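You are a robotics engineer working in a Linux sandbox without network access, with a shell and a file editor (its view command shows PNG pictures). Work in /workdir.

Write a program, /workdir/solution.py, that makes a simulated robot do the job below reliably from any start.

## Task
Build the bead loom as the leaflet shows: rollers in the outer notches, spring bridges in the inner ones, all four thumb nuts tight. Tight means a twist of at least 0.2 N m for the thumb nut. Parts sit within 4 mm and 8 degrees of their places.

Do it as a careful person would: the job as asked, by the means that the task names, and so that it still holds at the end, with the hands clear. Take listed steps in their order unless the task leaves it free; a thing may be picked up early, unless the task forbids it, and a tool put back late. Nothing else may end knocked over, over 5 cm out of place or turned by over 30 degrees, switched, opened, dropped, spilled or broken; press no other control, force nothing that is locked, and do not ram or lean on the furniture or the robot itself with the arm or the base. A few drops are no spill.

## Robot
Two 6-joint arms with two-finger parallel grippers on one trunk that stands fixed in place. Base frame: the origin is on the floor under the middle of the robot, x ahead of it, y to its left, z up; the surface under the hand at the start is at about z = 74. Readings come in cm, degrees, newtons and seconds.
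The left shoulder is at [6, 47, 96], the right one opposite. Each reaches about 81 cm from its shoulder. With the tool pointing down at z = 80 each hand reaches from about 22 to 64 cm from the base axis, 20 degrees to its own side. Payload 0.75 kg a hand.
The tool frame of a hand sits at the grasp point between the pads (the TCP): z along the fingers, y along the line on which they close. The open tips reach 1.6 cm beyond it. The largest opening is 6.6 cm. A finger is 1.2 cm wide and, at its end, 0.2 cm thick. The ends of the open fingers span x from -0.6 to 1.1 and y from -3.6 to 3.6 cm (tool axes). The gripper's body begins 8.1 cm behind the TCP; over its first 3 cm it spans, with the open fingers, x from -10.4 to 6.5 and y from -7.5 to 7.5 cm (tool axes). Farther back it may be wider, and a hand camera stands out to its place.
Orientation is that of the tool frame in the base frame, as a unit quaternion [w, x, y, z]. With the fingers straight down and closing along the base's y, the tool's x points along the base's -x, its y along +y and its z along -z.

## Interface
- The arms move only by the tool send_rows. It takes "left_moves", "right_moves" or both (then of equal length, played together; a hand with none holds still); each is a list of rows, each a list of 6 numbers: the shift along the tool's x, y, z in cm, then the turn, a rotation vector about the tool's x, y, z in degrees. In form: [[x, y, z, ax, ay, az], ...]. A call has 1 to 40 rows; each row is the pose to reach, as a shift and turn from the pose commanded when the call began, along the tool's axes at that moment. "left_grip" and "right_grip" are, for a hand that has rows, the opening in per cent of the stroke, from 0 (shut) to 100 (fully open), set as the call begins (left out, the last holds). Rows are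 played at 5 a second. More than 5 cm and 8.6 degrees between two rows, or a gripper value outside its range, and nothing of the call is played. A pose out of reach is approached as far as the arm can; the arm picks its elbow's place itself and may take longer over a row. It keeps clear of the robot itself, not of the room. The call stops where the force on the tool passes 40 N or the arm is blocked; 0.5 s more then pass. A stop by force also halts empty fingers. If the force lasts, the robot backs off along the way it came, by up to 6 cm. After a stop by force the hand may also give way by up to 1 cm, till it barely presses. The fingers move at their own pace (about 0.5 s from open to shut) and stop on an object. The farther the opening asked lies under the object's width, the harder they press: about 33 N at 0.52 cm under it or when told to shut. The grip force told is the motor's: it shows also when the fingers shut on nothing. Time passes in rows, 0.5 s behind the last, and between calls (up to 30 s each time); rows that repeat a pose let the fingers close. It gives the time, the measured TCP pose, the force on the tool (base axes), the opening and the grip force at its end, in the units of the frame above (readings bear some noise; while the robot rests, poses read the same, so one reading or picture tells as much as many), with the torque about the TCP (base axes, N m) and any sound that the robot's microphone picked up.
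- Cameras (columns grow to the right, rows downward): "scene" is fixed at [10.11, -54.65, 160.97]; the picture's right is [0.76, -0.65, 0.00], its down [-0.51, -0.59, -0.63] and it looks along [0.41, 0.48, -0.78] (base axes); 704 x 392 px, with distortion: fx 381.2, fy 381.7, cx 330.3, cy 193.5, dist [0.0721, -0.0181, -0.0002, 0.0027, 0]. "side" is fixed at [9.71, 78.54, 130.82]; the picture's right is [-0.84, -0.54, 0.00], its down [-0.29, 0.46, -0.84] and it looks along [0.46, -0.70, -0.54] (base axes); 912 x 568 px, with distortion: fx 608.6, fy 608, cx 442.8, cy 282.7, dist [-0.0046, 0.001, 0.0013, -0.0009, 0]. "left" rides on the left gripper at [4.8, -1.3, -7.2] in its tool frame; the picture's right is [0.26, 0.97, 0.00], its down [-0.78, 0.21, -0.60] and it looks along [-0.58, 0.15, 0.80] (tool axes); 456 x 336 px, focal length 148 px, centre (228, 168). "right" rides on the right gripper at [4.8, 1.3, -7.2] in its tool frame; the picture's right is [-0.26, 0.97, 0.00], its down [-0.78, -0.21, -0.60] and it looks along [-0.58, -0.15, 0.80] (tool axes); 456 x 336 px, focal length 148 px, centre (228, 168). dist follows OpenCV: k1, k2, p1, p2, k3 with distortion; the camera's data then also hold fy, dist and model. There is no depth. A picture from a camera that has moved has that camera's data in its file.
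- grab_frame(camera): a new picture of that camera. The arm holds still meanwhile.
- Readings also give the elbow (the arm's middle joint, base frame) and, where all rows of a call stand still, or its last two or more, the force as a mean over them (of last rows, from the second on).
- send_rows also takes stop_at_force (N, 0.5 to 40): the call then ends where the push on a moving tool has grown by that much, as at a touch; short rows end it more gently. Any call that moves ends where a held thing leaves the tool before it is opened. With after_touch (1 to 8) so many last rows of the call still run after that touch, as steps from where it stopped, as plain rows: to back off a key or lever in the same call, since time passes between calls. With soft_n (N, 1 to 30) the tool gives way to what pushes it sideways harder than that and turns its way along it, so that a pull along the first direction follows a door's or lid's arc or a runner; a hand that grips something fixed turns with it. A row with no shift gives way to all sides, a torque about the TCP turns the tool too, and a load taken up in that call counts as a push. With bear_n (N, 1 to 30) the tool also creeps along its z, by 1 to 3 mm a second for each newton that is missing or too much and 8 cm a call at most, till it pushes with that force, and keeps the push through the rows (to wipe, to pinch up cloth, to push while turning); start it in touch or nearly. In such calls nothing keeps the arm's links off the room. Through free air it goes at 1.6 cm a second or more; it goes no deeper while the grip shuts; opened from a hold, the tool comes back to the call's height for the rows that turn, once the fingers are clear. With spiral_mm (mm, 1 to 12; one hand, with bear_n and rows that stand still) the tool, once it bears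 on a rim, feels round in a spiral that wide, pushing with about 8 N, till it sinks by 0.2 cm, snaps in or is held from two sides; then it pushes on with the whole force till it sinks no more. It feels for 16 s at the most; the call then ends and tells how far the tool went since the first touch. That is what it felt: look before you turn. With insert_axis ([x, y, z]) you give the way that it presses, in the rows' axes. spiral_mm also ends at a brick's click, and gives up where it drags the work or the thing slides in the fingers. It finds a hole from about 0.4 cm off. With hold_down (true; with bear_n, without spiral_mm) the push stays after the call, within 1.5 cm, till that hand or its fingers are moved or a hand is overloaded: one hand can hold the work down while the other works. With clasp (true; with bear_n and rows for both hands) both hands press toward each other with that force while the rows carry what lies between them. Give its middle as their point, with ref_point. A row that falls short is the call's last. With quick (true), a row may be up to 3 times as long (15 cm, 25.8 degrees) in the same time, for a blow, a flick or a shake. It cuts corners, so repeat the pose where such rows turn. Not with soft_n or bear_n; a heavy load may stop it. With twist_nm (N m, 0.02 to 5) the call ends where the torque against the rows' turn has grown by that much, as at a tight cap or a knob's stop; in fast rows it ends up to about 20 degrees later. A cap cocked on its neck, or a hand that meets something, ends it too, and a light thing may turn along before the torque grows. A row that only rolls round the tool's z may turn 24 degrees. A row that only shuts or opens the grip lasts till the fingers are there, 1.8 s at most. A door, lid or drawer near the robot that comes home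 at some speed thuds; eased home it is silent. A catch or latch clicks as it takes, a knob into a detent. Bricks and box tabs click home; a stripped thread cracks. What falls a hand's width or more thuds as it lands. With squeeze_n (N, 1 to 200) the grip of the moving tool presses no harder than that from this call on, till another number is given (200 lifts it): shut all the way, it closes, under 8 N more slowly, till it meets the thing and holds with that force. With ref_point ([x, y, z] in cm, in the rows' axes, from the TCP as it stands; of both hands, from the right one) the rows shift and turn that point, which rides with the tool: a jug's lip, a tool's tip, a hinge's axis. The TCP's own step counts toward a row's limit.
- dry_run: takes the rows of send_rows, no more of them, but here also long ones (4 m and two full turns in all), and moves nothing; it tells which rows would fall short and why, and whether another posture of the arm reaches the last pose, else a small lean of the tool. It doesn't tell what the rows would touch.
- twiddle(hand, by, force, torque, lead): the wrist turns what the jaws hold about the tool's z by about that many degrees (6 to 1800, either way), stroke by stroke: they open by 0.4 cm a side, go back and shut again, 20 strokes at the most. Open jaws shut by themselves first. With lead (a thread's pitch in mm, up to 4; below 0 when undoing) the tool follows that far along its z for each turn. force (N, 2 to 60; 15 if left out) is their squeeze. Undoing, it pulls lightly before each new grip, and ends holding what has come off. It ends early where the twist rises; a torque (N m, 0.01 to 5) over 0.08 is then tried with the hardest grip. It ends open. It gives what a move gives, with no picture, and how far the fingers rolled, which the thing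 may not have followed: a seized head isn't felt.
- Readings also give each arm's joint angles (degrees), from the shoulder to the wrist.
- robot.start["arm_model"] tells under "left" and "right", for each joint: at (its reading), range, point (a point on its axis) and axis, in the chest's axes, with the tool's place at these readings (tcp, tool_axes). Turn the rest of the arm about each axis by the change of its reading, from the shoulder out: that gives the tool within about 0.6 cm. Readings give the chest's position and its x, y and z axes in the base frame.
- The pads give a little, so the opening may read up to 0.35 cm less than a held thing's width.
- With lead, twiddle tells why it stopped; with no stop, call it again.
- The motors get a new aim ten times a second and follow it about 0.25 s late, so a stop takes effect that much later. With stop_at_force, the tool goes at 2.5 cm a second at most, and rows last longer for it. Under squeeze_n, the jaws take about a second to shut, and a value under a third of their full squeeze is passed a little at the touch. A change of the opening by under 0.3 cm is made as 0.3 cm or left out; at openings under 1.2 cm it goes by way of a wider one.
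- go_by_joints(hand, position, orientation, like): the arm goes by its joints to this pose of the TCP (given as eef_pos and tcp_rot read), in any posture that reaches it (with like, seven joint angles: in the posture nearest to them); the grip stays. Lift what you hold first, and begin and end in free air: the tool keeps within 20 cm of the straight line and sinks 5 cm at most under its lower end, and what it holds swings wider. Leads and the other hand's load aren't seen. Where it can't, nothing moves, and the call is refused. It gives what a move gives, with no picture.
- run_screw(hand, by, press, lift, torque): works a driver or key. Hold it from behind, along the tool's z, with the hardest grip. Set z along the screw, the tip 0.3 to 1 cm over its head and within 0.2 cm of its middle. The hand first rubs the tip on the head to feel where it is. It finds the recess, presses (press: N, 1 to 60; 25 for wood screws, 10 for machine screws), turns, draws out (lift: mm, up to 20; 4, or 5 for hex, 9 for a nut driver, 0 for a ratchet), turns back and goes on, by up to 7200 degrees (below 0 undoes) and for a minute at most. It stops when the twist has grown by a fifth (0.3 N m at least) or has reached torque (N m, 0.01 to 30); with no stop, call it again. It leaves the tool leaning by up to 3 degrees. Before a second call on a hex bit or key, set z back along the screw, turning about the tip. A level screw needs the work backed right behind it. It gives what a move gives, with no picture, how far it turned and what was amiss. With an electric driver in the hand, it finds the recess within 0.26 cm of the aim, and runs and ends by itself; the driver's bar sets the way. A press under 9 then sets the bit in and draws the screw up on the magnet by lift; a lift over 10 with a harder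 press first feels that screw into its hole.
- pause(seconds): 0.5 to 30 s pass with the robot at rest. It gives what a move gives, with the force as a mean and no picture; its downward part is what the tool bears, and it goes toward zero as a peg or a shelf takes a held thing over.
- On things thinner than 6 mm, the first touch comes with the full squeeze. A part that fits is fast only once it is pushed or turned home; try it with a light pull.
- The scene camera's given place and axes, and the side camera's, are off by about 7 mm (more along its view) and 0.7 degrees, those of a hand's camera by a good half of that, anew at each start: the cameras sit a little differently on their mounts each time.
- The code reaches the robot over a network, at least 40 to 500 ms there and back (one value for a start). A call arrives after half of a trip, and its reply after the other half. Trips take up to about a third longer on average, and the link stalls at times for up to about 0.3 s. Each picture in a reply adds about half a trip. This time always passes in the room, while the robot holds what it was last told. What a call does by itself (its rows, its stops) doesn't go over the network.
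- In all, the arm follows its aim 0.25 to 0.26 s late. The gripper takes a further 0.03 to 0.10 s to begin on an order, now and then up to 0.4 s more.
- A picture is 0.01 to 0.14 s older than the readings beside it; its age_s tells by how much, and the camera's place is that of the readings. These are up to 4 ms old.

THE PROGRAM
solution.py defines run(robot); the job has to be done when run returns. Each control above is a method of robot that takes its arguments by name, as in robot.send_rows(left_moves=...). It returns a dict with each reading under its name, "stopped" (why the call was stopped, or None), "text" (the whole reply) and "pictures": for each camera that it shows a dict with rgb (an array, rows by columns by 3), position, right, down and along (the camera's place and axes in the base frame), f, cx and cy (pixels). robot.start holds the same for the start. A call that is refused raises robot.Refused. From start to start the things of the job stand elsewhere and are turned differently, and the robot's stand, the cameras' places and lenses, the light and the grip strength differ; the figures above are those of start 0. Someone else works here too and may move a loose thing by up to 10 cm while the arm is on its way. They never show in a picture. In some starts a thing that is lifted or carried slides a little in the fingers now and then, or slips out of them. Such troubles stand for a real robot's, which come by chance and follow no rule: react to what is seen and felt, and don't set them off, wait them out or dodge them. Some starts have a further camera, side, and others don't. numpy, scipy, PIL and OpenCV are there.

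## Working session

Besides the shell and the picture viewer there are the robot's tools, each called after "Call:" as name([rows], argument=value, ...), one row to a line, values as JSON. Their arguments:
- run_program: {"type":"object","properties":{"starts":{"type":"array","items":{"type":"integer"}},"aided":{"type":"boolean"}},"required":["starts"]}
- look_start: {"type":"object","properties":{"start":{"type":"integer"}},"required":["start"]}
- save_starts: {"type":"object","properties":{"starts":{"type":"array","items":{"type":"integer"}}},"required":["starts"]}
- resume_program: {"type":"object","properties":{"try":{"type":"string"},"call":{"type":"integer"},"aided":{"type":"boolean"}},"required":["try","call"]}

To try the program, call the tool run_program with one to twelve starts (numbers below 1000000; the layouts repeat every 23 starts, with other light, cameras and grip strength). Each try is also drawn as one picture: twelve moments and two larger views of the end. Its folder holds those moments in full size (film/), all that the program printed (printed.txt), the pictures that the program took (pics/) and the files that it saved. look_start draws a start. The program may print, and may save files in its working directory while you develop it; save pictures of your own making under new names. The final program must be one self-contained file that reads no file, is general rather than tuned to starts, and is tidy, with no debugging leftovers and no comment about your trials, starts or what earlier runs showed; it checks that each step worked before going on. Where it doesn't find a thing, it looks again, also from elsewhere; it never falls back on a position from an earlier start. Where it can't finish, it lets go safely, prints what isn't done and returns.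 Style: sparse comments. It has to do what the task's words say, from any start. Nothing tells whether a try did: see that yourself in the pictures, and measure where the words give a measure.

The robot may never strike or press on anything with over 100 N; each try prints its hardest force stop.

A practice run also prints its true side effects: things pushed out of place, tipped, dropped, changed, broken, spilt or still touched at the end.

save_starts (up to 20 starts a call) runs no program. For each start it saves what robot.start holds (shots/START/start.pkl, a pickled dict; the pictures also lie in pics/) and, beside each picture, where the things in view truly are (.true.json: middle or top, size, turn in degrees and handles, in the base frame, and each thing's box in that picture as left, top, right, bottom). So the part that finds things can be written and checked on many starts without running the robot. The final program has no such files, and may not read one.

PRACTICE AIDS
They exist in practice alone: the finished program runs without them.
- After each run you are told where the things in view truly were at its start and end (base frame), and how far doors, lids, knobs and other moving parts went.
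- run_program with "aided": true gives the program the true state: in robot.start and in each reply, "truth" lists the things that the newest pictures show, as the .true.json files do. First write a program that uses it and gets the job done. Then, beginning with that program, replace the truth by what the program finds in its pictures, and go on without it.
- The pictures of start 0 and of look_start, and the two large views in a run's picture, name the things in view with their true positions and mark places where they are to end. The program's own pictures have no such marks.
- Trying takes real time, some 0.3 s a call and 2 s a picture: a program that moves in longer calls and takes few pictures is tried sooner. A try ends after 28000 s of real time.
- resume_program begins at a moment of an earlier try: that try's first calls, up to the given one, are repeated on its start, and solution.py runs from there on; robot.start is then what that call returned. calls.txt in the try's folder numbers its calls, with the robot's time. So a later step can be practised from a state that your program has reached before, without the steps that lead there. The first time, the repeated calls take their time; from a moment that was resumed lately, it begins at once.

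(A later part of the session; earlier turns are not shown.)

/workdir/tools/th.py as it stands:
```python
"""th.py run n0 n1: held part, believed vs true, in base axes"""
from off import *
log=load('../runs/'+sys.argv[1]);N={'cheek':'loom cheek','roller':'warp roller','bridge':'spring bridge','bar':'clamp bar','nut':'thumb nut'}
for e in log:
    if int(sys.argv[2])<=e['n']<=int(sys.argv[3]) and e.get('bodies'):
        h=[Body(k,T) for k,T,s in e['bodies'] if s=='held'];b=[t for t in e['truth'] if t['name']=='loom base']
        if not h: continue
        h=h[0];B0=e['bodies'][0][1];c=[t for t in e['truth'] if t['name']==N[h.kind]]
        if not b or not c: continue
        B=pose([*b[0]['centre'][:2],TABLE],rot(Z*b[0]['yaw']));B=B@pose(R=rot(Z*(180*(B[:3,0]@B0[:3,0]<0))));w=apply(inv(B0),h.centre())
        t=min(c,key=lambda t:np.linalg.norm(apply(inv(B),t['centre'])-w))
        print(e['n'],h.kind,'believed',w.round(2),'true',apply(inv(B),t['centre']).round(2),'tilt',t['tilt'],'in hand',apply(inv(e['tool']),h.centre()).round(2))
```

Call:
run_program(starts=[146,149,159,138,141,144,145,148,151,158,160,147], aided=true)

```text
start 146: the program ran to its end; ended at 1644 s after 795 calls; force stops 0; side effects: none; picture: runs/035_start146/film.png
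truly, at the start (base frame, cm): loom base middle [47.9, 7.5, 78.4], turned 8.0 degrees; warp roller middle [44.5, 41.0, 75.9], turned -83.0 degrees; spring bridge middle [45.1, 36.1, 76.3], turned -83.0 degrees; loom cheek middle [65.7, 39.8, 76.7], turned -90.0 degrees; clamp bar middle [55.1, 37.0, 75.3], turned -42.0 degrees; loom cheek middle [71.8, 39.0, 76.7], turned -111.0 degrees; clamp bar middle [47.4, 28.6, 75.3], turned -83.0 degrees; warp roller middle [50.4, -32.5, 75.9], turned -94.0 degrees; spring bridge middle [50.8, -27.5, 76.3], turned -94.0 degrees; loom cheek middle [63.7, -20.6, 77.5], turned -94.0 degrees; clamp bar middle [58.0, -20.2, 75.3], turned -94.0 degrees; loom cheek middle [70.4, -33.1, 74.9], turned -105.0 degrees; clamp bar middle [52.6, -19.9, 75.3], turned -94.0 degrees; thumb nut middle [45.8, 19.6, 74.7], turned 93.0 degrees; thumb nut middle [40.8, 29.8, 75.5], turned -101.0 degrees; thumb nut middle [48.6, -16.3, 75.5], turned 26.0 degrees
truly, at the end (base frame, cm): loom base middle [37.5, 1.6, 78.4], turned 82.0 degrees; warp roller middle [44.4, 40.9, 75.9], turned -83.0 degrees; spring bridge middle [45.1, 36.0, 76.3], turned -83.0 degrees; loom cheek middle [34.1, 12.2, 78.2], turned -98.0 degrees; clamp bar middle [55.0, 36.9, 75.3], turned -42.0 degrees; loom cheek middle [43.5, 10.9, 78.2], turned 83.0 degrees; clamp bar middle [47.3, 28.5, 75.3], turned -83.0 degrees; warp roller middle [50.5, -32.5, 75.9], turned -94.0 degrees; spring bridge middle [50.8, -27.5, 76.3], turned -94.0 degrees; loom cheek middle [31.4, -7.7, 78.2], turned 82.0 degrees; clamp bar middle [58.1, -20.2, 75.3], turned -94.0 degrees; loom cheek middle [78.0, -34.9, 74.9], turned -87.0 degrees; clamp bar middle [52.6, -19.9, 75.3], turned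 -94.0 degrees; thumb nut middle [45.8, 19.6, 74.7], turned 93.0 degrees; thumb nut middle [40.7, 29.8, 75.5], turned -101.0 degrees; thumb nut middle [48.6, -16.3, 75.5], turned 26.0 degrees
Again: the hand did not get there: stopped in row 5 (left hand): the held thing left the tool; the commanded pose is now the measured one
Again: the cheek has slipped out
Again: the hand did not get there: stopped in row 5 (left hand): the held thing left the tool; the commanded pose is now the measured one
Again: the cheek has slipped out
Again: the hand did not get there: it fell short
Again: the hand did not get there: it fell short
Again: the hand did not get there: it fell short
Again: the hand did not get there: it fell short
Again: the hand did not get there: it fell short
Again: the hand did not get there: it fell short
Again: the hand did not get there: it fell short
Again: the hand did not get there: it fell short
Again: the hand did not get there: it fell short
Again: the hand did not get there: it fell short
Again: the hand did not get there: it fell short
Not done: 1 cheek(s) not in place, 2 roller(s) not in place, 2 bridge(s) not in place, 4 bar(s) not in place, 4 nut(s) not in place, 4 nut(s) not tight
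seated -ccc------------ cpu 375 ['236616']

start 149: the program ran to its end; ended at 2171 s after 1290 calls; force stops 0; side effects: none; picture: runs/035_start149/film.png
truly, at the start (base frame, cm): loom base middle [53.2, 10.1, 78.4], turned 85.0 degrees; warp roller middle [28.9, 50.8, 75.1], turned -15.0 degrees; spring bridge middle [44.5, 40.0, 76.3], turned -90.0 degrees; loom cheek middle [57.0, 32.3, 77.5], turned -90.0 degrees; clamp bar middle [55.1, 40.9, 75.3], turned -60.0 degrees; loom cheek middle [74.2, 44.1, 76.7], turned -137.0 degrees; clamp bar middle [45.8, 32.3, 75.3], turned -90.0 degrees; warp roller middle [43.5, -27.5, 75.9], turned -87.0 degrees; spring bridge middle [43.3, -22.5, 76.3], turned -87.0 degrees; loom cheek middle [57.2, -16.4, 77.5], turned -173.0 degrees; clamp bar middle [53.3, -23.2, 75.3], turned -85.0 degrees; loom cheek middle [69.5, -27.6, 76.7], turned -105.0 degrees; clamp bar middle [54.2, -10.7, 75.3], turned 117.0 degrees; thumb nut middle [28.8, 22.3, 74.7], turned 161.0 degrees; thumb nut middle [42.8, 45.0, 75.6], turned -45.0 degrees; thumb nut middle [36.0, -31.9, 74.8], turned -147.0 degrees
truly, at the end (base frame, cm): loom base middle [32.9, 7.0, 78.4], turned 88.0 degrees; warp roller middle [33.5, 18.8, 80.0], turned -92.0 degrees; spring bridge middle [33.1, 15.1, 81.1], turned -92.0 degrees; loom cheek middle [28.5, 17.2, 78.2], turned -92.0 degrees; clamp bar middle [28.4, 17.1, 81.0], turned -92.0 degrees; loom cheek middle [38.0, 16.9, 78.2], turned 88.0 degrees; clamp bar middle [38.1, 16.8, 81.0], turned -92.0 degrees; warp roller middle [32.7, -4.8, 80.0], turned -93.0 degrees; spring bridge middle [32.7, -1.1, 81.1], turned -92.0 degrees; loom cheek middle [27.8, -2.8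, 78.2], turned -92.0 degrees; clamp bar middle [37.3, -3.1, 81.0], turned -92.0 degrees; loom cheek middle [37.3, -3.1, 78.2], turned -92.0 degrees; clamp bar middle [27.8, -2.8, 81.0], turned -93.0 degrees; thumb nut middle [28.4, 17.2, 82.3], turned -180.0 degrees; thumb nut middle [38.0, 16.8, 82.3], turned 143.0 degrees; thumb nut middle [37.3, -3.2, 82.3], turned -141.0 degrees
Again: the hand did not get there: stopped in row 10 (left hand): the held thing left the tool; the commanded pose is now the measured one
Again: the nut is jammed between the rails
Again: the nut is jammed between the rails
Again: the nut is jammed between the rails
Again: the fingers did not close on the nut
The loom is built and all four nuts are tight.
seated ccccrrbbbbbbnnnn cpu 140 ['244328']

start 159: the program ran to its end; ended at 1955 s after 1018 calls; force stops 0; side effects: none; picture: runs/035_start159/film.png
truly, at the start (base frame, cm): loom base middle [43.8, -5.9, 78.4], turned 62.0 degrees; warp roller middle [34.0, 28.8, 75.9], turned 87.0 degrees; spring bridge middle [40.6, 25.2, 76.3], turned -88.0 degrees; loom cheek middle [53.3, 17.9, 77.5], turned -88.0 degrees; clamp bar middle [47.6, 17.7, 75.3], turned -88.0 degrees; loom cheek middle [52.9, 32.1, 77.5], turned -54.0 degrees; clamp bar middle [40.4, 20.4, 75.3], turned -11.0 degrees; warp roller middle [39.5, -43.0, 75.9], turned -90.0 degrees; spring bridge middle [39.5, -38.0, 76.3], turned -90.0 degrees; loom cheek middle [52.0, -30.3, 77.5], turned -90.0 degrees; clamp bar middle [46.3, -30.3, 75.3], turned -90.0 degrees; loom cheek middle [61.6, -43.1, 76.7], turned -133.0 degrees; clamp bar middle [40.8, -30.3, 75.3], turned -90.0 degrees; thumb nut middle [32.4, 15.5, 75.2], turned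 150.0 degrees; thumb nut middle [43.6, 30.1, 75.5], turned 122.0 degrees; thumb nut middle [34.6, -25.7, 75.5], turned -141.0 degrees
truly, at the end (base frame, cm): loom base middle [35.0, -2.0, 78.4], turned 85.0 degrees; warp roller middle [36.1, 9.8, 80.0], turned 85.0 degrees; spring bridge middle [35.8, 6.1, 81.1], turned -95.0 degrees; loom cheek middle [40.7, 7.5, 78.2], turned -96.0 degrees; clamp bar middle [40.7, 7.5, 81.0], turned -97.0 degrees; loom cheek middle [31.2, 8.4, 78.2], turned -95.0 degrees; clamp bar middle [31.1, 8.4, 81.0], turned -95.0 degrees; warp roller middle [33.9, -13.7, 80.0], turned -96.0 degrees; spring bridge middle [34.1, -10.0, 81.1], turned -95.0 degrees; loom cheek middle [38.8, -12.4, 78.2], turned -96.0 degrees; clamp bar middle [29.3, -11.4, 81.0], turned -95.0 degrees; loom cheek middle [29.3, -11.4, 78.2], turned -95.0 degrees; clamp bar middle [38.9, -12.4, 81.0], turned -95.0 degrees; thumb nut middle [31.2, 8.4, 82.3], turned 69.0 degrees; thumb nut middle [40.7, 7.5, 82.3], turned 35.0 degrees; thumb nut middle [38.8, -12.4, 82.3], turned 171.0 degrees
Again: no loose nut is in sight
The loom is built and all four nuts are tight.
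seated ccccrrbbbbbbnnnn cpu 84 ['238160']

start 138: the program ran to its end; ended at 2048 s after 1178 calls; force stops 0; side effects: none; picture: runs/035_start138/film.png
truly, at the start (base frame, cm): loom base middle [48.8, -2.3, 78.4], turned -98.0 degrees; warp roller middle [42.8, 45.1, 75.1], turned 106.0 degrees; spring bridge middle [51.5, 30.5, 76.3], turned 89.0 degrees; loom cheek middle [65.4, 29.9, 77.5], turned -178.0 degrees; clamp bar middle [58.2, 23.2, 75.3], turned -85.0 degrees; loom cheek middle [77.5, 36.8, 76.7], turned 108.0 degrees; clamp bar middle [54.7, 22.9, 75.3], turned 104.0 degrees; warp roller middle [41.5, -42.4, 75.6], turned -37.0 degrees; spring bridge middle [47.7, -26.1, 76.3], turned -159.0 degrees; loom cheek middle [64.0, -22.8, 77.5], turned -33.0 degrees; clamp bar middle [53.6, -24.1, 75.3], turned 66.0 degrees; loom cheek middle [63.1, -38.9, 77.5], turned -86.0 degrees; clamp bar middle [56.3, -37.7, 75.3], turned -38.0 degrees; thumb nut middle [42.4, 19.2, 75.3], turned 95.0 degrees; thumb nut middle [61.5, 34.6, 75.5], turned 115.0 degrees; thumb nut middle [40.6, -23.2, 74.8], turned -178.0 degrees
truly, at the end (base frame, cm): loom base middle [38.5, 1.3, 78.4], turned -95.0 degrees; warp roller middle [39.6, 13.1, 80.0], turned 85.0 degrees; spring bridge middle [39.3, 9.4, 81.1], turned 85.0 degrees; loom cheek middle [34.6, 11.7, 78.2], turned 85.0 degrees; clamp bar middle [34.6, 11.7, 81.0], turned -94.0 degrees; loom cheek middle [44.2, 10.8, 78.2], turned -95.0 degrees; clamp bar middle [44.1, 10.9, 81.0], turned 87.0 degrees; warp roller middle [37.6, -10.4, 80.0], turned -95.0 degrees; spring bridge middle [37.7, -6.7, 81.1], turned 85.0 degrees; loom cheek middle [42.4, -9.0, 78.2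], turned 85.0 degrees; clamp bar middle [42.4, -9.0, 81.0], turned 86.0 degrees; loom cheek middle [32.9, -8.2, 78.2], turned -95.0 degrees; clamp bar middle [32.9, -8.2, 81.0], turned 85.0 degrees; thumb nut middle [44.1, 10.9, 82.3], turned 138.0 degrees; thumb nut middle [34.6, 11.7, 82.3], turned 73.0 degrees; thumb nut middle [32.9, -8.2, 82.3], turned -129.0 degrees
Again: the fingers do not get down
Again: the base is not where it was
Again: the fingers did not close on the roller
The loom is built and all four nuts are tight.
seated ccccrrbbbbbbnnnn cpu 124 ['243652']

start 141: the program ran to its end; ended at 2008 s after 1077 calls; force stops 0; side effects: none; picture: runs/035_start141/film.png
truly, at the start (base frame, cm): loom base middle [42.5, -9.6, 78.4], turned 177.0 degrees; warp roller middle [41.6, 27.3, 75.9], turned 82.0 degrees; spring bridge middle [30.7, 27.3, 74.6], turned -31.0 degrees; loom cheek middle [53.0, 18.4, 77.5], turned -88.0 degrees; clamp bar middle [47.3, 18.2, 75.3], turned -88.0 degrees; loom cheek middle [64.7, 30.5, 76.7], turned 161.0 degrees; clamp bar middle [41.8, 18.0, 75.3], turned -88.0 degrees; warp roller middle [32.5, -46.4, 75.9], turned 67.0 degrees; spring bridge middle [30.6, -39.2, 76.2], turned -89.0 degrees; loom cheek middle [69.1, -43.0, 76.7], turned 51.0 degrees; clamp bar middle [47.7, -41.7, 75.3], turned -32.0 degrees; loom cheek middle [51.9, -30.4, 77.5], turned -65.0 degrees; clamp bar middle [30.3, -32.7, 75.2], turned 9.0 degrees; thumb nut middle [32.0, 10.9, 74.7], turned -175.0 degrees; thumb nut middle [50.7, 30.9, 75.5], turned 81.0 degrees; thumb nut middle [43.9, -23.9, 74.7], turned -141.0 degrees
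truly, at the end (base frame, cm): loom base middle [30.2, -5.7, 78.4], turned -98.0 degrees; warp roller middle [31.9, 5.9, 80.0], turned 82.0 degrees; spring bridge middle [31.3, 2.3, 81.1], turned -98.0 degrees; loom cheek middle [26.8, 4.8, 78.2], turned -98.0 degrees; clamp bar middle [36.3, 3.5, 81.0], turned -98.0 degrees; loom cheek middle [36.3, 3.5, 78.2], turned 82.0 degrees; clamp bar middle [26.8, 4.8, 81.0], turned -99.0 degrees; warp roller middle [28.5, -17.4, 80.0], turned 82.0 degrees; spring bridge middle [29.0, -13.7, 81.1], turned -98.0 degrees; loom cheek middle [33.5, -16.3, 78.2], turned 82.0 degrees; clamp bar middle [24.0, -14.9, 81.0], turned 82.0 degrees; loom cheek middle [24.0, -14.9, 78.2], turned 82.0 degrees; clamp bar middle [33.5, -16.3, 81.0], turned -103.0 degrees; thumb nut middle [36.3, 3.5, 82.3], turned 171.0 degrees; thumb nut middle [26.8, 4.8, 82.3], turned 4.0 degrees; thumb nut middle [33.5, -16.3, 82.3], turned -166.0 degrees
Again: there is no way to take the bridge
The loom is built and all four nuts are tight.
seated ccccrrbbbbbbnnnn cpu 110 ['236052']

start 144: the program ran to its end; ended at 1662 s after 1037 calls; force stops 0; side effects: none; picture: runs/035_start144/film.png
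truly, at the start (base frame, cm): loom base middle [47.1, -5.9, 78.4], turned -11.0 degrees; warp roller middle [31.1, 37.6, 75.1], turned 157.0 degrees; spring bridge middle [49.5, 25.0, 76.3], turned -90.0 degrees; loom cheek middle [62.0, 17.3, 77.5], turned -90.0 degrees; clamp bar middle [56.3, 17.3, 75.3], turned -90.0 degrees; loom cheek middle [69.2, 29.2, 74.9], turned 86.0 degrees; clamp bar middle [52.4, 30.1, 75.3], turned -175.0 degrees; warp roller middle [41.9, -45.5, 75.7], turned 79.0 degrees; spring bridge middle [55.7, -41.5, 76.3], turned 175.0 degrees; loom cheek middle [63.8, -31.1, 77.5], turned -91.0 degrees; clamp bar middle [58.1, -31.0, 75.3], turned -91.0 degrees; loom cheek middle [63.6, -41.5, 77.5], turned -91.0 degrees; clamp bar middle [52.6, -30.9, 75.3], turned -91.0 degrees; thumb nut middle [33.0, 9.8, 74.7], turned 170.0 degrees; thumb nut middle [51.7, 20.5, 75.5], turned 158.0 degrees; thumb nut middle [49.6, -24.7, 74.8], turned 41.0 degrees
truly, at the end (base frame, cm): loom base middle [36.5, -6.6, 78.4], turned -85.0 degrees; warp roller middle [35.6, 5.2, 80.0], turned 95.0 degrees; spring bridge middle [35.7, 1.5, 81.1], turned -85.0 degrees; loom cheek middle [30.9, 2.9, 78.2], turned -85.0 degrees; clamp bar middle [40.4, 3.7, 81.0], turned -86.0 degrees; loom cheek middle [40.4, 3.8, 78.2], turned 95.0 degrees; clamp bar middle [30.8, 2.9, 81.0], turned 95.0 degrees; warp roller middle [37.7, -18.4, 80.0], turned 95.0 degrees; spring bridge middle [37.2, -14.7, 81.1], turned 95.0 degrees; loom cheek middle [42.2, -16.1, 78.2], turned 95.0 degrees; clamp bar middle [42.1, -16.1, 81.0], turned -85.0 degrees; loom cheek middle [32.6, -16.9, 78.2], turned -85.0 degrees; clamp bar middle [32.5, -16.9, 81.0], turned -87.0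 degrees; thumb nut middle [40.4, 3.8, 82.3], turned -174.0 degrees; thumb nut middle [30.8, 2.9, 82.3], turned 99.0 degrees; thumb nut middle [42.2, -16.1, 82.3], turned 38.0 degrees
Again: the fingers did not close on the bar
The loom is built and all four nuts are tight.
seated ccccrrbbbbbbnnnn cpu 94 ['235544']

start 145: the program ran to its end; ended at 2438 s after 1417 calls; force stops 0; side effects: none; picture: runs/035_start145/film.png
truly, at the start (base frame, cm): loom base middle [53.7, -6.9, 78.4], turned 177.0 degrees; warp roller middle [53.9, 23.8, 75.9], turned 141.0 degrees; spring bridge middle [40.4, 15.8, 75.5], turned -179.0 degrees; loom cheek middle [62.0, 12.3, 77.5], turned -90.0 degrees; clamp bar middle [56.3, 12.3, 75.3], turned -90.0 degrees; loom cheek middle [76.1, 23.2, 76.7], turned 112.0 degrees; clamp bar middle [50.8, 12.3, 75.3], turned -90.0 degrees; warp roller middle [46.7, -48.2, 75.9], turned -86.0 degrees; spring bridge middle [54.1, -42.5, 76.3], turned 69.0 degrees; loom cheek middle [63.8, -32.3, 77.5], turned -116.0 degrees; clamp bar middle [56.3, -35.3, 75.3], turned -90.0 degrees; loom cheek middle [68.8, -49.3, 75.3], turned 52.0 degrees; clamp bar middle [50.8, -35.3, 75.3], turned -90.0 degrees; thumb nut middle [56.6, 4.6, 74.7], turned 117.0 degrees; thumb nut middle [45.0, 14.9, 75.5], turned 90.0 degrees; thumb nut middle [40.5, -29.0, 74.7], turned -7.0 degrees
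truly, at the end (base frame, cm): loom base middle [35.2, -6.1, 78.4], turned 96.0 degrees; warp roller middle [34.2, 5.6, 80.0], turned 96.0 degrees; spring bridge middle [34.5, 2.0, 81.1], turned -84.0 degrees; loom cheek middle [29.4, 3.3, 78.2], turned -84.0 degrees; clamp bar middle [39.0, 4.3, 81.0], turned -84.0 degrees; loom cheek middle [41.1, -15.5, 78.2], turned -84.0 degrees; clamp bar middle [29.4, 3.3, 81.0], turned -84.0 degrees; warp roller middle [36.7, -17.8, 80.0], turned -84.0 degrees; spring bridge middle [36.1, -14.2, 81.1], turned 96.0 degrees; loom cheek middle [31.5, -16.5, 78.2], turned -84.0 degrees; clamp bar middle [41.0, -15.5, 81.0], turned -81.0 degrees; loom cheek middle [38.9, 4.3, 78.2], turned -84.0 degrees; clamp bar middle [31.5, -16.5, 81.0], turned -84.0 degrees; thumb nut middle [38.9, 4.4, 82.3], turned 111.0 degrees; thumb nut middle [29.4, 3.4, 82.3], turned 56.0 degrees; thumb nut middle [41.1, -15.5, 82.3], turned 44.0 degrees
Again: the hand did not get there: stopped in row 17 (right hand): the held thing left the tool; the commanded pose is now the measured one
Again: the fingers do not get down
Again: the hand did not get there: it fell short
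Again: the hand did not get there: it fell short
Again: the hand did not get there: it fell short
Again: no loose nut is in sight
Again: the nut has slipped out
The loom is built and all four nuts are tight.
seated ccccrrbbbbbbnnnn cpu 171 ['244504']

start 148: the program ran to its end; ended at 1588 s after 1003 calls; force stops 0; side effects: none; picture: runs/035_start148/film.png
truly, at the start (base frame, cm): loom base middle [42.8, 5.5, 78.4], turned -93.0 degrees; warp roller middle [45.2, 41.8, 75.9], turned 61.0 degrees; spring bridge middle [39.5, 35.0, 76.3], turned -90.0 degrees; loom cheek middle [53.9, 28.7, 77.5], turned -123.0 degrees; clamp bar middle [46.3, 27.3, 75.3], turned -90.0 degrees; loom cheek middle [59.4, 41.2, 74.9], turned -76.0 degrees; clamp bar middle [37.9, 30.6, 75.3], turned -35.0 degrees; warp roller middle [41.6, -33.5, 75.9], turned -89.0 degrees; spring bridge middle [39.4, -26.4, 76.3], turned -88.0 degrees; loom cheek middle [54.0, -23.9, 77.5], turned -86.0 degrees; clamp bar middle [48.1, -20.6, 75.3], turned -89.0 degrees; loom cheek middle [56.3, -34.3, 77.5], turned 49.0 degrees; clamp bar middle [38.2, -19.0, 75.3], turned -163.0 degrees; thumb nut middle [33.2, 25.2, 75.5], turned -3.0 degrees; thumb nut middle [30.4, 31.8, 74.8], turned -36.0 degrees; thumb nut middle [30.4, -17.8, 74.7], turned 180.0 degrees
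truly, at the end (base frame, cm): loom base middle [35.9, 2.8, 78.4], turned -94.0 degrees; warp roller middle [36.7, 14.5, 80.0], turned 87.0 degrees; spring bridge middle [36.4, 10.9, 81.1], turned -94.0 degrees; loom cheek middle [31.8, 13.0, 78.2], turned 86.0 degrees; clamp bar middle [41.4, 12.4, 81.0], turned -93.0 degrees; loom cheek middle [41.3, 12.4, 78.2], turned 86.0 degrees; clamp bar middle [31.8, 13.0, 81.0], turned -94.0 degrees; warp roller middle [35.1, -9.0, 80.0], turned -94.0 degrees; spring bridge middle [35.5, -5.3, 81.1], turned -94.0 degrees; loom cheek middle [40.1, -7.5, 78.2], turned -94.0 degrees; clamp bar middle [30.5, -6.9, 81.0], turned -96.0 degrees; loom cheek middle [30.5, -6.9, 78.2], turned 86.0 degrees; clamp bar middle [40.1, -7.5, 81.0], turned -96.0 degrees; thumb nut middle [31.8, 13.1, 82.3], turned -31.0 degrees; thumb nut middle [41.4, 12.4, 82.3], turned -124.0 degrees; thumb nut middle [30.5, -6.9, 82.3], turned -160.0 degrees
The loom is built and all four nuts are tight.
seated ccccrrbbbbbbnnnn cpu 83 ['231376']

start 151: the program ran to its end; ended at 2337 s after 1350 calls; force stops 0; side effects: none; picture: runs/035_start151/film.png
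truly, at the start (base frame, cm): loom base middle [43.0, -4.4, 78.4], turned 5.0 degrees; warp roller middle [44.5, 30.0, 75.9], turned -90.0 degrees; spring bridge middle [44.5, 25.0, 76.3], turned -90.0 degrees; loom cheek middle [58.9, 19.1, 77.5], turned -35.0 degrees; clamp bar middle [45.0, 19.6, 75.3], turned -84.0 degrees; loom cheek middle [64.9, 28.7, 76.7], turned -123.0 degrees; clamp bar middle [35.8, 25.3, 74.9], turned -93.0 degrees; warp roller middle [44.2, -57.2, 75.1], turned -58.0 degrees; spring bridge middle [44.5, -37.2, 76.3], turned -94.0 degrees; loom cheek middle [65.0, -44.4, 76.7], turned -172.0 degrees; clamp bar middle [37.5, -30.8, 75.3], turned -118.0 degrees; loom cheek middle [58.8, -32.9, 77.5], turned -171.0 degrees; clamp bar middle [54.2, -24.5, 75.1], turned -167.0 degrees; thumb nut middle [44.6, 10.8, 75.3], turned -2.0 degrees; thumb nut middle [52.1, 19.7, 75.5], turned -72.0 degrees; thumb nut middle [42.8, -23.4, 75.0], turned 31.0 degrees
truly, at the end (base frame, cm): loom base middle [32.7, -3.2, 78.4], turned 83.0 degrees; warp roller middle [34.3, 8.5, 80.0], turned -97.0 degrees; spring bridge middle [33.8, 4.9, 81.1], turned -97.0 degrees; loom cheek middle [29.3, 7.3, 78.2], turned -97.0 degrees; clamp bar middle [29.2, 7.3, 81.0], turned -97.0 degrees; loom cheek middle [38.8, 6.1, 78.2], turned 83.0 degrees; clamp bar middle [38.8, 6.1, 81.0], turned -98.0 degrees; warp roller middle [31.3, -15.0, 80.0], turned -98.0 degrees; spring bridge middle [31.6, -11.2, 81.1], turned -97.0 degrees; loom cheek middle [36.3, -13.7, 78.2], turned -97.0 degrees; clamp bar middle [26.7, -12.5, 81.0], turned -92.0 degrees; loom cheek middle [26.7, -12.5, 78.2], turned -97.0 degrees; clamp bar middle [36.2, -13.7, 81.0], turned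 -97.0 degrees; thumb nut middle [26.7, -12.5, 82.3], turned 30.0 degrees; thumb nut middle [29.2, 7.3, 82.3], turned -119.0 degrees; thumb nut middle [36.2, -13.7, 82.3], turned 19.0 degrees
Again: the hand did not get there: stopped in row 11 (left hand): the held thing left the tool; the commanded pose is now the measured one
Again: the hand did not get there: stopped in row 26 (right hand): the held thing left the tool; the commanded pose is now the measured one
Again: the hand did not get there: stopped in row 11 (left hand): the held thing left the tool; the commanded pose is now the measured one
Again: the fingers did not close on the bar
The loom is built and all four nuts are tight.
seated ccccrrbbbbbbnnnn cpu 150 ['237616']

start 158: the program ran to its end; ended at 1955 s after 1097 calls; force stops 0; side effects: none; picture: runs/035_start158/film.png
truly, at the start (base frame, cm): loom base middle [42.6, 0.3, 78.4], turned 177.0 degrees; warp roller middle [38.3, 52.7, 75.1], turned -116.0 degrees; spring bridge middle [39.5, 35.0, 76.3], turned -90.0 degrees; loom cheek middle [52.8, 28.9, 77.5], turned -41.0 degrees; clamp bar middle [42.6, 29.7, 75.3], turned -121.0 degrees; loom cheek middle [53.5, 38.3, 77.5], turned -136.0 degrees; clamp bar middle [30.8, 26.4, 74.9], turned -88.0 degrees; warp roller middle [46.1, -34.5, 75.9], turned 109.0 degrees; spring bridge middle [39.5, -28.0, 76.3], turned -90.0 degrees; loom cheek middle [52.3, -22.8, 77.5], turned 79.0 degrees; clamp bar middle [42.2, -14.2, 74.9], turned 177.0 degrees; loom cheek middle [63.2, -32.3, 76.7], turned -46.0 degrees; clamp bar middle [33.5, -34.4, 75.3], turned 86.0 degrees; thumb nut middle [37.4, 22.5, 75.5], turned 152.0 degrees; thumb nut middle [35.7, 28.7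, 75.5], turned -150.0 degrees; thumb nut middle [33.4, -13.8, 75.3], turned -5.0 degrees
truly, at the end (base frame, cm): loom base middle [33.7, 3.4, 78.4], turned 87.0 degrees; warp roller middle [34.4, 15.2, 80.0], turned -93.0 degrees; spring bridge middle [34.3, 11.4, 81.1], turned -93.0 degrees; loom cheek middle [29.5, 13.6, 78.2], turned -93.0 degrees; clamp bar middle [29.5, 13.6, 81.0], turned 88.0 degrees; loom cheek middle [39.1, 13.1, 78.2], turned 87.0 degrees; clamp bar middle [39.1, 13.1, 81.0], turned 88.0 degrees; warp roller middle [33.3, -8.4, 80.0], turned 87.0 degrees; spring bridge middle [33.3, -4.7, 81.1], turned -93.0 degrees; loom cheek middle [28.4, -6.3, 78.2], turned 87.0 degrees; clamp bar middle [38.0, -6.8, 81.0], turned 87.0 degrees; loom cheek middle [38.0, -6.9, 78.2], turned -93.0 degrees; clamp bar middle [28.4, -6.3, 81.0], turned 86.0 degrees; thumb nut middle [39.1, 13.1, 82.3], turned 109.0 degrees; thumb nut middle [29.5, 13.6, 82.3], turned 168.0 degrees; thumb nut middle [38.0, -6.9, 82.3], turned -30.0 degrees
Again: the bar does not look as it should
Again: no loose bar is in sight
The loom is built and all four nuts are tight.
seated ccccrrbbbbbbnnnn cpu 125 ['235848']

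start 160: the program ran to its end; ended at 1527 s after 809 calls; force stops 0; side effects: loom roller1 on the floor; picture: runs/035_start160/film.png
truly, at the start (base frame, cm): loom base middle [43.9, -4.2, 78.4], turned -9.0 degrees; warp roller middle [44.5, 25.0, 75.9], turned -90.0 degrees; spring bridge middle [54.6, 30.6, 74.6], turned -81.0 degrees; loom cheek middle [66.6, 24.3, 76.7], turned -157.0 degrees; clamp bar middle [51.3, 12.3, 75.3], turned -90.0 degrees; loom cheek middle [57.0, 22.7, 77.5], turned -90.0 degrees; clamp bar middle [46.6, 13.9, 75.3], turned -97.0 degrees; warp roller middle [39.8, -52.2, 75.6], turned 16.0 degrees; spring bridge middle [40.1, -36.1, 76.3], turned -179.0 degrees; loom cheek middle [57.0, -35.3, 77.5], turned -90.0 degrees; clamp bar middle [51.6, -37.6, 75.3], turned -72.0 degrees; loom cheek middle [58.5, -46.4, 77.5], turned 53.0 degrees; clamp bar middle [45.8, -35.3, 75.3], turned -90.0 degrees; thumb nut middle [29.7, 9.7, 74.7], turned -71.0 degrees; thumb nut middle [41.9, 13.5, 75.5], turned -155.0 degrees; thumb nut middle [35.9, -30.9, 75.0], turned 101.0 degrees
truly, at the end (base frame, cm): loom base middle [33.8, -15.0, 78.4], turned -90.0 degrees; warp roller middle [33.7, -3.1, 80.0], turned -90.0 degrees; spring bridge middle [54.6, 30.6, 74.6], turned -81.0 degrees; loom cheek middle [38.7, -25.0, 78.2], turned -89.0 degrees; clamp bar middle [51.3, 12.3, 75.3], turned -90.0 degrees; loom cheek middle [29.0, -25.0, 78.2], turned 90.0 degrees; clamp bar middle [46.6, 13.9, 75.3], turned -97.0 degrees; warp roller middle [24.5, -65.4, 1.1], turned -135.0 degrees; spring bridge middle [40.1, -36.1, 76.3], turned -179.0 degrees; loom cheek middle [38.6, -4.9, 78.2], turned -90.0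 degrees; clamp bar middle [51.6, -37.6, 75.3], turned -72.0 degrees; loom cheek middle [28.9, -5.0, 78.2], turned 90.0 degrees; clamp bar middle [45.8, -35.3, 75.3], turned -90.0 degrees; thumb nut middle [29.7, 9.7, 74.7], turned -71.0 degrees; thumb nut middle [41.9, 13.5, 75.5], turned -155.0 degrees; thumb nut middle [35.9, -30.9, 75.0], turned 101.0 degrees
Again: the cheek has shifted in the fingers
Again: the hand did not get there: it fell short
Again: the hand did not get there: it fell short
Again: the roller has slipped out
Again: no loose roller is in sight
Again: no loose roller is in sight
Again: no loose roller is in sight
Again: no loose roller is in sight
Again: no loose roller is in sight
Again: no loose roller is in sight
Again: no loose roller is in sight
Again: no loose roller is in sight
Again: no loose roller is in sight
Not done: 1 roller(s) not in place, 2 bridge(s) not in place, 4 bar(s) not in place, 4 nut(s) not in place, 4 nut(s) not tight
seated ccccr----------- cpu 164 ['236464']

start 147: the program ran to its end; ended at 1490 s after 938 calls; force stops 0; side effects: none; picture: runs/035_start147/film.png
truly, at the start (base frame, cm): loom base middle [39.7, -2.1, 78.4], turned 126.0 degrees; warp roller middle [53.4, 35.4, 75.9], turned -114.0 degrees; spring bridge middle [44.5, 30.0, 76.3], turned -90.0 degrees; loom cheek middle [57.1, 27.7, 77.5], turned 140.0 degrees; clamp bar middle [44.9, 24.2, 75.3], turned 93.0 degrees; loom cheek middle [67.9, 34.6, 76.7], turned 56.0 degrees; clamp bar middle [35.3, 23.5, 74.5], turned -90.0 degrees; warp roller middle [44.5, -38.0, 75.9], turned -90.0 degrees; spring bridge middle [44.5, -33.0, 76.3], turned -90.0 degrees; loom cheek middle [57.5, -21.1, 77.5], turned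 74.0 degrees; clamp bar middle [51.1, -22.4, 75.3], turned -86.0 degrees; loom cheek middle [58.4, -32.4, 77.5], turned -42.0 degrees; clamp bar middle [42.5, -26.9, 75.3], turned -5.0 degrees; thumb nut middle [33.5, 17.2, 74.7], turned 49.0 degrees; thumb nut middle [40.5, 22.2, 75.5], turned -15.0 degrees; thumb nut middle [35.5, -30.9, 74.8], turned 42.0 degrees
truly, at the end (base frame, cm): loom base middle [37.2, 0.2, 78.4], turned 86.0 degrees; warp roller middle [38.0, 12.0, 80.0], turned -94.0 degrees; spring bridge middle [37.9, 8.3, 81.1], turned -94.0 degrees; loom cheek middle [33.1, 10.5, 78.2], turned 86.0 degrees; clamp bar middle [33.1, 10.5, 81.0], turned 86.0 degrees; loom cheek middle [42.7, 9.8, 78.2], turned -94.0 degrees; clamp bar middle [42.7, 9.9, 81.0], turned -94.0 degrees; warp roller middle [36.5, -11.6, 80.0], turned -94.0 degrees; spring bridge middle [36.7, -7.9, 81.1], turned -94.0 degrees; loom cheek middle [31.7, -9.4, 78.2], turned 86.0 degrees; clamp bar middle [41.3, -10.1, 81.0], turned -94.0 degrees; loom cheek middle [41.3, -10.1, 78.2], turned 86.0 degrees; clamp bar middle [31.7, -9.4, 81.0], turned 86.0 degrees; thumb nut middle [42.7, 9.8, 82.3], turned 39.0 degrees; thumb nut middle [33.1, 10.5, 82.3], turned -60.0 degrees; thumb nut middle [41.2, -10.1, 82.3], turned 90.0 degrees
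The loom is built and all four nuts are tight.
seated ccccrrbbbbbbnnnn cpu 80 ['230644']
```

```bash
cd /workdir; grep -v "misfit\|checkpoint" runs/035_start160/dev.txt | cut -c1-170 | sed -n '1,48p'
```

```text
[44 73s] survey 16 base [44.03 -4.39 -9.03] stretch 67.6 front 25.0 [[43.9, -4.2, -9.0]] [-2.   0.5 -0.4  5.1 -1.  -1.2] [ 0.5  0.3 -0.5 -2.3  0.8 -4.1]
[104 190s] survey 16 base [ 33.42 -13.77 -88.97] stretch 54.8 front 25.0 [[33.3, -13.8, -89.0]] [-1.9  0.6 -0.4  5.1 -1.2 -1.3] [ 0.5  0.6 -0.7 -2.2  0.7 -4.1]
[108 207s] inspect cheek [ 58.39 -46.53  77.44] up [ 0.   -0.01  1.  ] moved [0.13 0.47] fix [-0.12 -0.03 -0.02 -0.24  0.14 -0.11]
[108 207s] take right cheek tilt 0 cost 0 w 1.8 q [  1. -33.  59.   0.  64. -52.]
[114 214s]   held [-0.02 -0.02 -0.06  0.25  0.59 -0.09] support [198. 242.] fill 0.99 open 1.72
[137 248s]    seen cheek [-0.03  0.01  0.03 -0.86 -0.46 -0.29] 0.95 [101. 180.]
[137 248s] SEATED cheek [-10.   -4.8] truth (array([-0.09, -0.02, -0.05]), 0.0, 0)
[142 258s] inspect cheek [ 56.95 -35.4   77.55] up [ 0.01 -0.01  1.  ] moved [0.04 0.64] fix [-0.15 -0.01  0.05 -0.27 -0.2  -0.22]
[142 258s] take right cheek tilt 1 cost 0 w 1.8 q [ 13. -33.  59.  -0.  64. -76.]
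[149 266s]   held [-0.06 -0.01 -0.02  0.08 -0.    0.3 ] support [202. 242.] fill 1.00 open 1.72
[160 291s]   > send_rows {'bear_n': 6, 'spiral_mm': 4} | the right tool went since the first touch: [-0.07, -0.08, -6.82] / stopped in row 2 (right hand): it sank and bea
[161 291s]   held [ 0.04 -0.03 -0.01  0.14  1.9   0.06] support [193. 246.] fill 0.88 open 1.72
[171 304s]    seen cheek [ 0.01 -0.   -0.01 -0.4  -0.97 -0.41] 0.94 [134. 187.]
[171 304s] SEATED cheek [-10.    4.8] truth (array([-0.02, -0.02, -0.05]), 0.0, 0)
[178 320s] inspect cheek [57.28 22.38 77.43] up [0. 0. 1.] moved [0.22 0.7 ] fix [-0.06  0.05  0.15  0.25 -0.53  0.26]
[178 320s] take left cheek tilt 60 cost 0 w 1.8 q [ -7. -22.  61. -69.  67. 123.]
[185 331s]   held [-0.11  0.02 -0.1  -0.1   0.62 -0.03] support [47. 52.] fill 0.71 open 1.72
[185 331s] HANDOVER [42. -6. 91.] q [-52. -47.  68. -33.  26.  70.] [ 37. -66.  99.  63.  28.  69.] gap 0.6
[199 359s]   held [-0.13 -0.01  0.24 -0.34  1.13 -0.11] support [174. 233.] fill 0.98 open 1.68
[199 359s]    base True [0.69 2.  ] support 88 159
[216 389s]    seen cheek [-0.06 -0.05  0.01 -0.73  0.65  0.95] 0.93 [111. 173.]
[216 389s] SEATED cheek [10.  -4.8] truth (array([ 0.02,  0.02, -0.05]), 0.0, 0)
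[222 402s] inspect cheek [66.98 24.07 76.67] up [ 0.01 -0.    1.  ] moved [0.17 0.39] fix [-0.1  -0.05  0.01 -0.14  0.01  0.03]
[222 402s] take left cheek tilt 60 cost 6 w 1.8 q [ -36.  -20.   58.   81.   49. -116.]
[229 411s]   held [-0.05  0.04 -0.04 -0.91 -0.01  0.78] support [61. 65.] fill 0.92 open 1.68
[229 411s] HANDOVER [42. -6. 91.] q [-59. -37.  38.   5.  62.  35.] [ 35. -63. 102.  84.  29.  47.] gap 0.4
[243 441s]   held [-0.02  0.03 -0.23  0.1  -0.38 -0.1 ] support [170. 233.] fill 0.98 open 1.68
[251 471s]   > send_rows {'bear_n': 6, 'spiral_mm': 4} | the right tool went since the first touch: [0.43, -0.81, -1.12] / stopped in row 2 (right hand): it sank and bear
[252 471s]   held [ 0.02 -0.02  0.08 -0.19  0.15  1.06] support [131. 245.] fill 0.98 open 1.68
[252 471s]    base True [0.52 0.78] support 109 205
[258 481s]   held [-1.38 -0.06 -3.44  0.43  6.42 -0.44] support [ 89. 198.] fill 0.86 open 1.68
[258 481s]    base True [0.71 0.04] support 73 117
[258 481s] TROUBLE the cheek has shifted in the fingers
[259 484s] set_down [67.   24.07 73.92] [ 0.01 -0.    1.  ] tilt 4
[260 491s]   > send_rows {} | right hand out of reach, approached as far as the arm can: row 34 (row 34: joint 2 at its end (1 is at the shoulder); short by 0.4 cm and 0.
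[261 493s] set_down [67.   24.07 73.92] [ 0.01 -0.    1.  ] tilt 4
[262 500s]   > send_rows {} | right hand out of reach, approached as far as the arm can: row 28 (row 28: joint 2 at its end (1 is at the shoulder); short by 0.3 cm and 0.
[263 502s]   > send_rows {'stop_at_force': 12} | stopped in row 5 (right hand): the force on the tool changed by as much as was asked; the commanded pose now lies on the 
[309 578s] survey 16 base [ 33.79 -15.02 -89.94] stretch 54.1 front 25.0 [[33.8, -15.0, -90.0]] [-2.1  0.6 -0.2  5.1 -1.3 -1.4] [ 0.5  0.7 -0.7 -2.1  0.9 -4.2]
[314 606s] inspect cheek [44.94 -1.48 77.44] up [-1.   -0.01 -0.01] moved [0.07 0.5 ] fix [-0.03  0.17  0.07 -0.02  0.06 -0.27]
[314 606s] take right cheek tilt 9 cost 0 w 1.8 q [ 51. -21.  38.  -5.  65.  27.]
[320 617s]    LAG right 3.1 4.2 cmd [ 50. -27.  38.  -3.  66.  30.] now [ 50. -24.  38.  -3.  67.  30.] sag [-0.3 -1.3 -0.1 -0.1 -1.6 -0. ]
[321 617s]   held [-0.02 -0.02  0.02  0.07 -0.33  0.3 ] support [126. 137.] fill 0.98 open 1.72
[321 617s] HANDOVER [42.  6. 91.] q [ 47. -38.  53.  47.  45. -69.] [-30. -57.  91. -63.  48. -78.] gap 0.5
[323 625s]    LAG right 2.5 3.4 cmd [ 47. -41.  55.  52.  43. -68.] now [ 47. -38.  54.  50.  44. -65.] sag [-0.2 -1.4  0.5  2.  -1.2 -2.3]
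[335 646s]   held [ 0.01  0.01  0.04  0.81  2.12 -0.25] support [165. 217.] fill 0.96 open 1.68
[335 646s] set_down [31. 20. 74.] [0. 0. 1.] tilt 2
[348 678s] inspect cheek [30.94 19.96 76.76] up [-0. -0.  1.] moved [0.03 0.34] fix [ 0.04  0.05  0.15  0.51 -0.16 -0.19]
```

```bash
cd /workdir; grep -v "checkpoint" runs/035_start160/dev.txt | cut -c1-150 | sed -n '/^\[243 /,/^\[258 /p' | head -12;  grep -v "misfit\|checkpoint" runs/035_start160/dev.txt | cut -c1-170 | sed -n '/inspect roller/,/no loose/p' | head -16; cd tools; python3 th.py 035_start160 243 258 | cut -c1-150
```

```text
[243 441s]   held [-0.02  0.03 -0.23  0.1  -0.38 -0.1 ] support [170. 233.] fill 0.98 open 1.68
[245 449s]     misfit [-0.29  1.14  8.96  0.84  0.01  1.3 ] F [-0.9, -0.8, 1.7]
[249 455s]     misfit [-0.19  0.08  7.47  0.25  0.19  0.22] F [-2.1, -1.3, 11.4]
[250 457s]     misfit [-0.57  0.15  7.15  0.93  0.67  0.23] F [0.1, 1.3, 11.7]
[251 471s]   > send_rows {'bear_n': 6, 'spiral_mm': 4} | the right tool went since the first touch: [0.43, -0.81, -1.12] / stopped in row 2 (right han
[252 471s]   held [ 0.02 -0.02  0.08 -0.19  0.15  1.06] support [131. 245.] fill 0.98 open 1.68
[252 471s]    base True [0.52 0.78] support 109 205
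[252 471s]     misfit [ 0.23  0.13  5.94  0.01  0.08 -0.68] F [0.2, 0.2, 3.4]
[254 475s]     misfit [-0.41 -0.1  -0.08  0.22  0.3   0.52] F [0.4, 3.3, 4.3]
[255 477s]     misfit [-0.38 -0.2  -0.42  0.05  0.15  0.52] F [0.6, 3.1, 2.6]
[256 479s]     misfit [-0.4  -0.2  -0.82  0.05  0.16  0.54] F [-0.6, 2.6, 2.8]
[257 481s]     misfit [-0.42 -0.17 -0.93  0.15  0.24  0.31] F [-1.8, 1.4, 10.4]
[380 730s] inspect roller [ 39.65 -52.15  75.51] up [ 0.16 -0.    0.99] moved [  0.21 179.09] fix [-0.06 -0.01 -0.02  0.21  0.16  0.07]
[380 730s] take right roller tilt 9 cost 0 w 2.2 q [-14. -54. 108.  12.  41.  51.]
[387 736s]   held [-0.11 -0.01 -0.04 -0.   -0.01  0.19] support [104. 121.] fill 0.98 open 2.04
[388 740s]   > send_rows {} | heard: thud / stopped in row 9 (right hand): the held thing left the tool; the commanded pose is now the measured one
[388 740s] TROUBLE the roller has slipped out
[389 741s]   > send_rows {'right_grip': 37.87878787878788} | heard: thud
[432 820s] survey 15 base [ 33.77 -15.04 -90.01] stretch 54.1 front 25.0 [[33.8, -15.0, -90.0]] [-2.   0.8 -0.4  4.9 -1.2 -1.1] [ 0.7  0.3 -0.4 -2.2  0.7 -3.9]
[436 837s] inspect roller [44.74 24.85 75.91] up [-0.02 -0.    1.  ] moved [  0.05 179.86] fix [ 0.05  0.09  0.02 -0.23  0.33  0.05]
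[436 837s] take left roller tilt 1 cost 0 w 2.2 q [-29. -43.  83.  -1.  50. -28.]
[442 843s]   held [-0.07  0.01  0.07  0.   -0.15 -0.22] support [102. 119.] fill 0.99 open 2.04
[472 883s]    seen roller [-0.02  0.04  0.01 -0.43 -0.   -0.04] 0.96 [ 63. 110.]
[472 883s] SEATED roller [-11.9   0. ] truth (array([-0.  , -0.1 , -0.01]), 0.0, 15)
[472 883s] TROUBLE no loose roller is in sight
243 cheek believed [-5.61  7.75 18.68] true [-6.36  7.91 18.8 ] tilt 49 in hand [2.16 0.03 1.13]
245 cheek believed [ 9.71  5.94 13.21] true [ 9.9   5.93 13.  ] tilt 7 in hand [2.16 0.03 1.13]
247 cheek believed [ 9.99  4.93 12.28] true [10.19  4.92 12.1 ] tilt 7 in hand [2.16 0.03 1.13]
252 cheek believed [10.23  4.93 10.19] true [ 8.9  5.  10.9] tilt 24 in hand [2.18 0.01 1.21]
258 cheek believed [6.86 4.6  6.43] true [6.4 4.6 5.8] tilt 82 in hand [ 0.8  -0.05 -2.23]
```

```bash
cd /workdir; for f in runs/035*/dev.txt runs/022*/dev.txt runs/018*/dev.txt; do awk -v f=${f:5:12} '/\] take /{t=$1" "$4" "$5" tilt"$7" c"$9; m=""} /misfit/{m="ins"} /set_down/{m="sd"} /HANDOVER/{m="ho"} /left the tool/{print f, t, "|", $1, m, (index($0,"thud")?"thud":""), substr($0,index($0,"stopped in"),18)}' $f; done; grep -h "TROUBLE\|UNSEATED\|ADOPTED" runs/035*/dev.txt | sed 's/^[^]]*\] //' | cut -c1-60 | sort | uniq -c
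```

```text
035_start145  | [55   stopped in row 17 
035_start145  | [55   stopped in row 17 
035_start145 [1057 left nut tilt20 c0 | [1065   stopped in row 1 (
035_start146 [108 left cheek tilt0 c0 | [116   stopped in row 5 (
035_start146 [108 left cheek tilt0 c0 | [116   stopped in row 5 (
035_start146 [165 left cheek tilt0 c0 | [172   stopped in row 5 (
035_start146 [165 left cheek tilt0 c0 | [172   stopped in row 5 (
035_start149  | [55   stopped in row 10 
035_start149  | [55   stopped in row 10 
035_start151  | [55   stopped in row 11 
035_start151  | [55   stopped in row 11 
035_start151  | [115   stopped in row 26 
035_start151  | [115   stopped in row 26 
035_start151  | [175   stopped in row 11 
035_start151  | [175   stopped in row 11 
035_start160 [380 right roller tilt9 c0 | [388  thud stopped in row 9 (
022_start116  | [55   stopped in row 11 
022_start116  | [114   stopped in row 8 (
022_start116 [356 left roller tilt0 c0 | [361   stopped in row 2 (
022_start120 [137 left cheek tilt0 c0 | [147   stopped in row 1 (
022_start126  | [55   stopped in row 12 
022_start126 [290 left roller tilt1 c0 | [298  thud stopped in row 8 (
022_start126 [656 left nut tilt0 c0 | [666   stopped in row 24 
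022_start126 [714 left nut tilt1 c0 | [722  thud stopped in row 17 
022_start126 [770 left nut tilt1 c0 | [777  thud stopped in row 15 
022_start126 [884 right nut tilt7 c0 | [1005 ins  stopped in row 7 (
022_start126 [884 right nut tilt7 c0 | [1064 ins  stopped in row 5 (
022_start126 [884 right nut tilt7 c0 | [1123 ins  stopped in row 5 (
022_start126 [884 right nut tilt7 c0 | [1182 ins  stopped in row 5 (
022_start126 [1306 left nut tilt1 c0 | [1313  thud stopped in row 17 
022_start126 [1361 left nut tilt1 c0 | [1370  thud stopped in row 15 
022_start132  | [55   stopped in row 22 
022_start132 [226 left cheek tilt12 c0 | [233   stopped in row 7 (
022_start132 [345 right roller tilt0 c0 | [353   stopped in row 21 
022_start136 [532 right nut tilt7 c0 | [662 ins  stopped in row 4 (
018_start103  | [55   stopped in row 5 (
018_start103  | [114   stopped in row 7 (
018_start103  | [173   stopped in row 4 (
018_start103  | [232   stopped in row 6 (
018_start103  | [291   stopped in row 9 (
018_start103 [930 left nut tilt0 c0 | [940 sd  stopped in row 1 (
018_start103 [1047 left nut tilt0 c0 | [1054   stopped in row 5 (
018_start103 [1162 left nut tilt0 c0 | [1173   stopped in row 4 (
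018_start95/ [246 left roller tilt1 c6 | [254   stopped in row 5 (
018_start99/  | [55   stopped in row 23 
      1 ADOPTED bar [-10.   -4.8] (array([ 0.12,  0.07, -0.02]), 1.0
      1 TROUBLE no loose bar is in sight
      2 TROUBLE no loose nut is in sight
      9 TROUBLE no loose roller is in sight
      1 TROUBLE the bar does not look as it should
      1 TROUBLE the base is not where it was
      1 TROUBLE the cheek has shifted in the fingers
      2 TROUBLE the fingers did not close on the bar
      1 TROUBLE the fingers did not close on the nut
      1 TROUBLE the fingers did not close on the roller
      2 TROUBLE the fingers do not get down
     12 TROUBLE the hand did not get there: it fell short
      1 TROUBLE the hand did not get there: stopped in row 10 (left 
      2 TROUBLE the hand did not get there: stopped in row 11 (left 
      1 TROUBLE the hand did not get there: stopped in row 17 (right
      1 TROUBLE the hand did not get there: stopped in row 26 (right
      2 TROUBLE the hand did not get there: stopped in row 5 (left h
      1 TROUBLE the nut has slipped out
      3 TROUBLE the nut is jammed between the rails
      1 TROUBLE the roller has slipped out
      1 TROUBLE there is no way to take the bridge
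      1 UNSEATED bar [-10.   -4.8] truth (array([ 0.12,  0.07, -0.02
```

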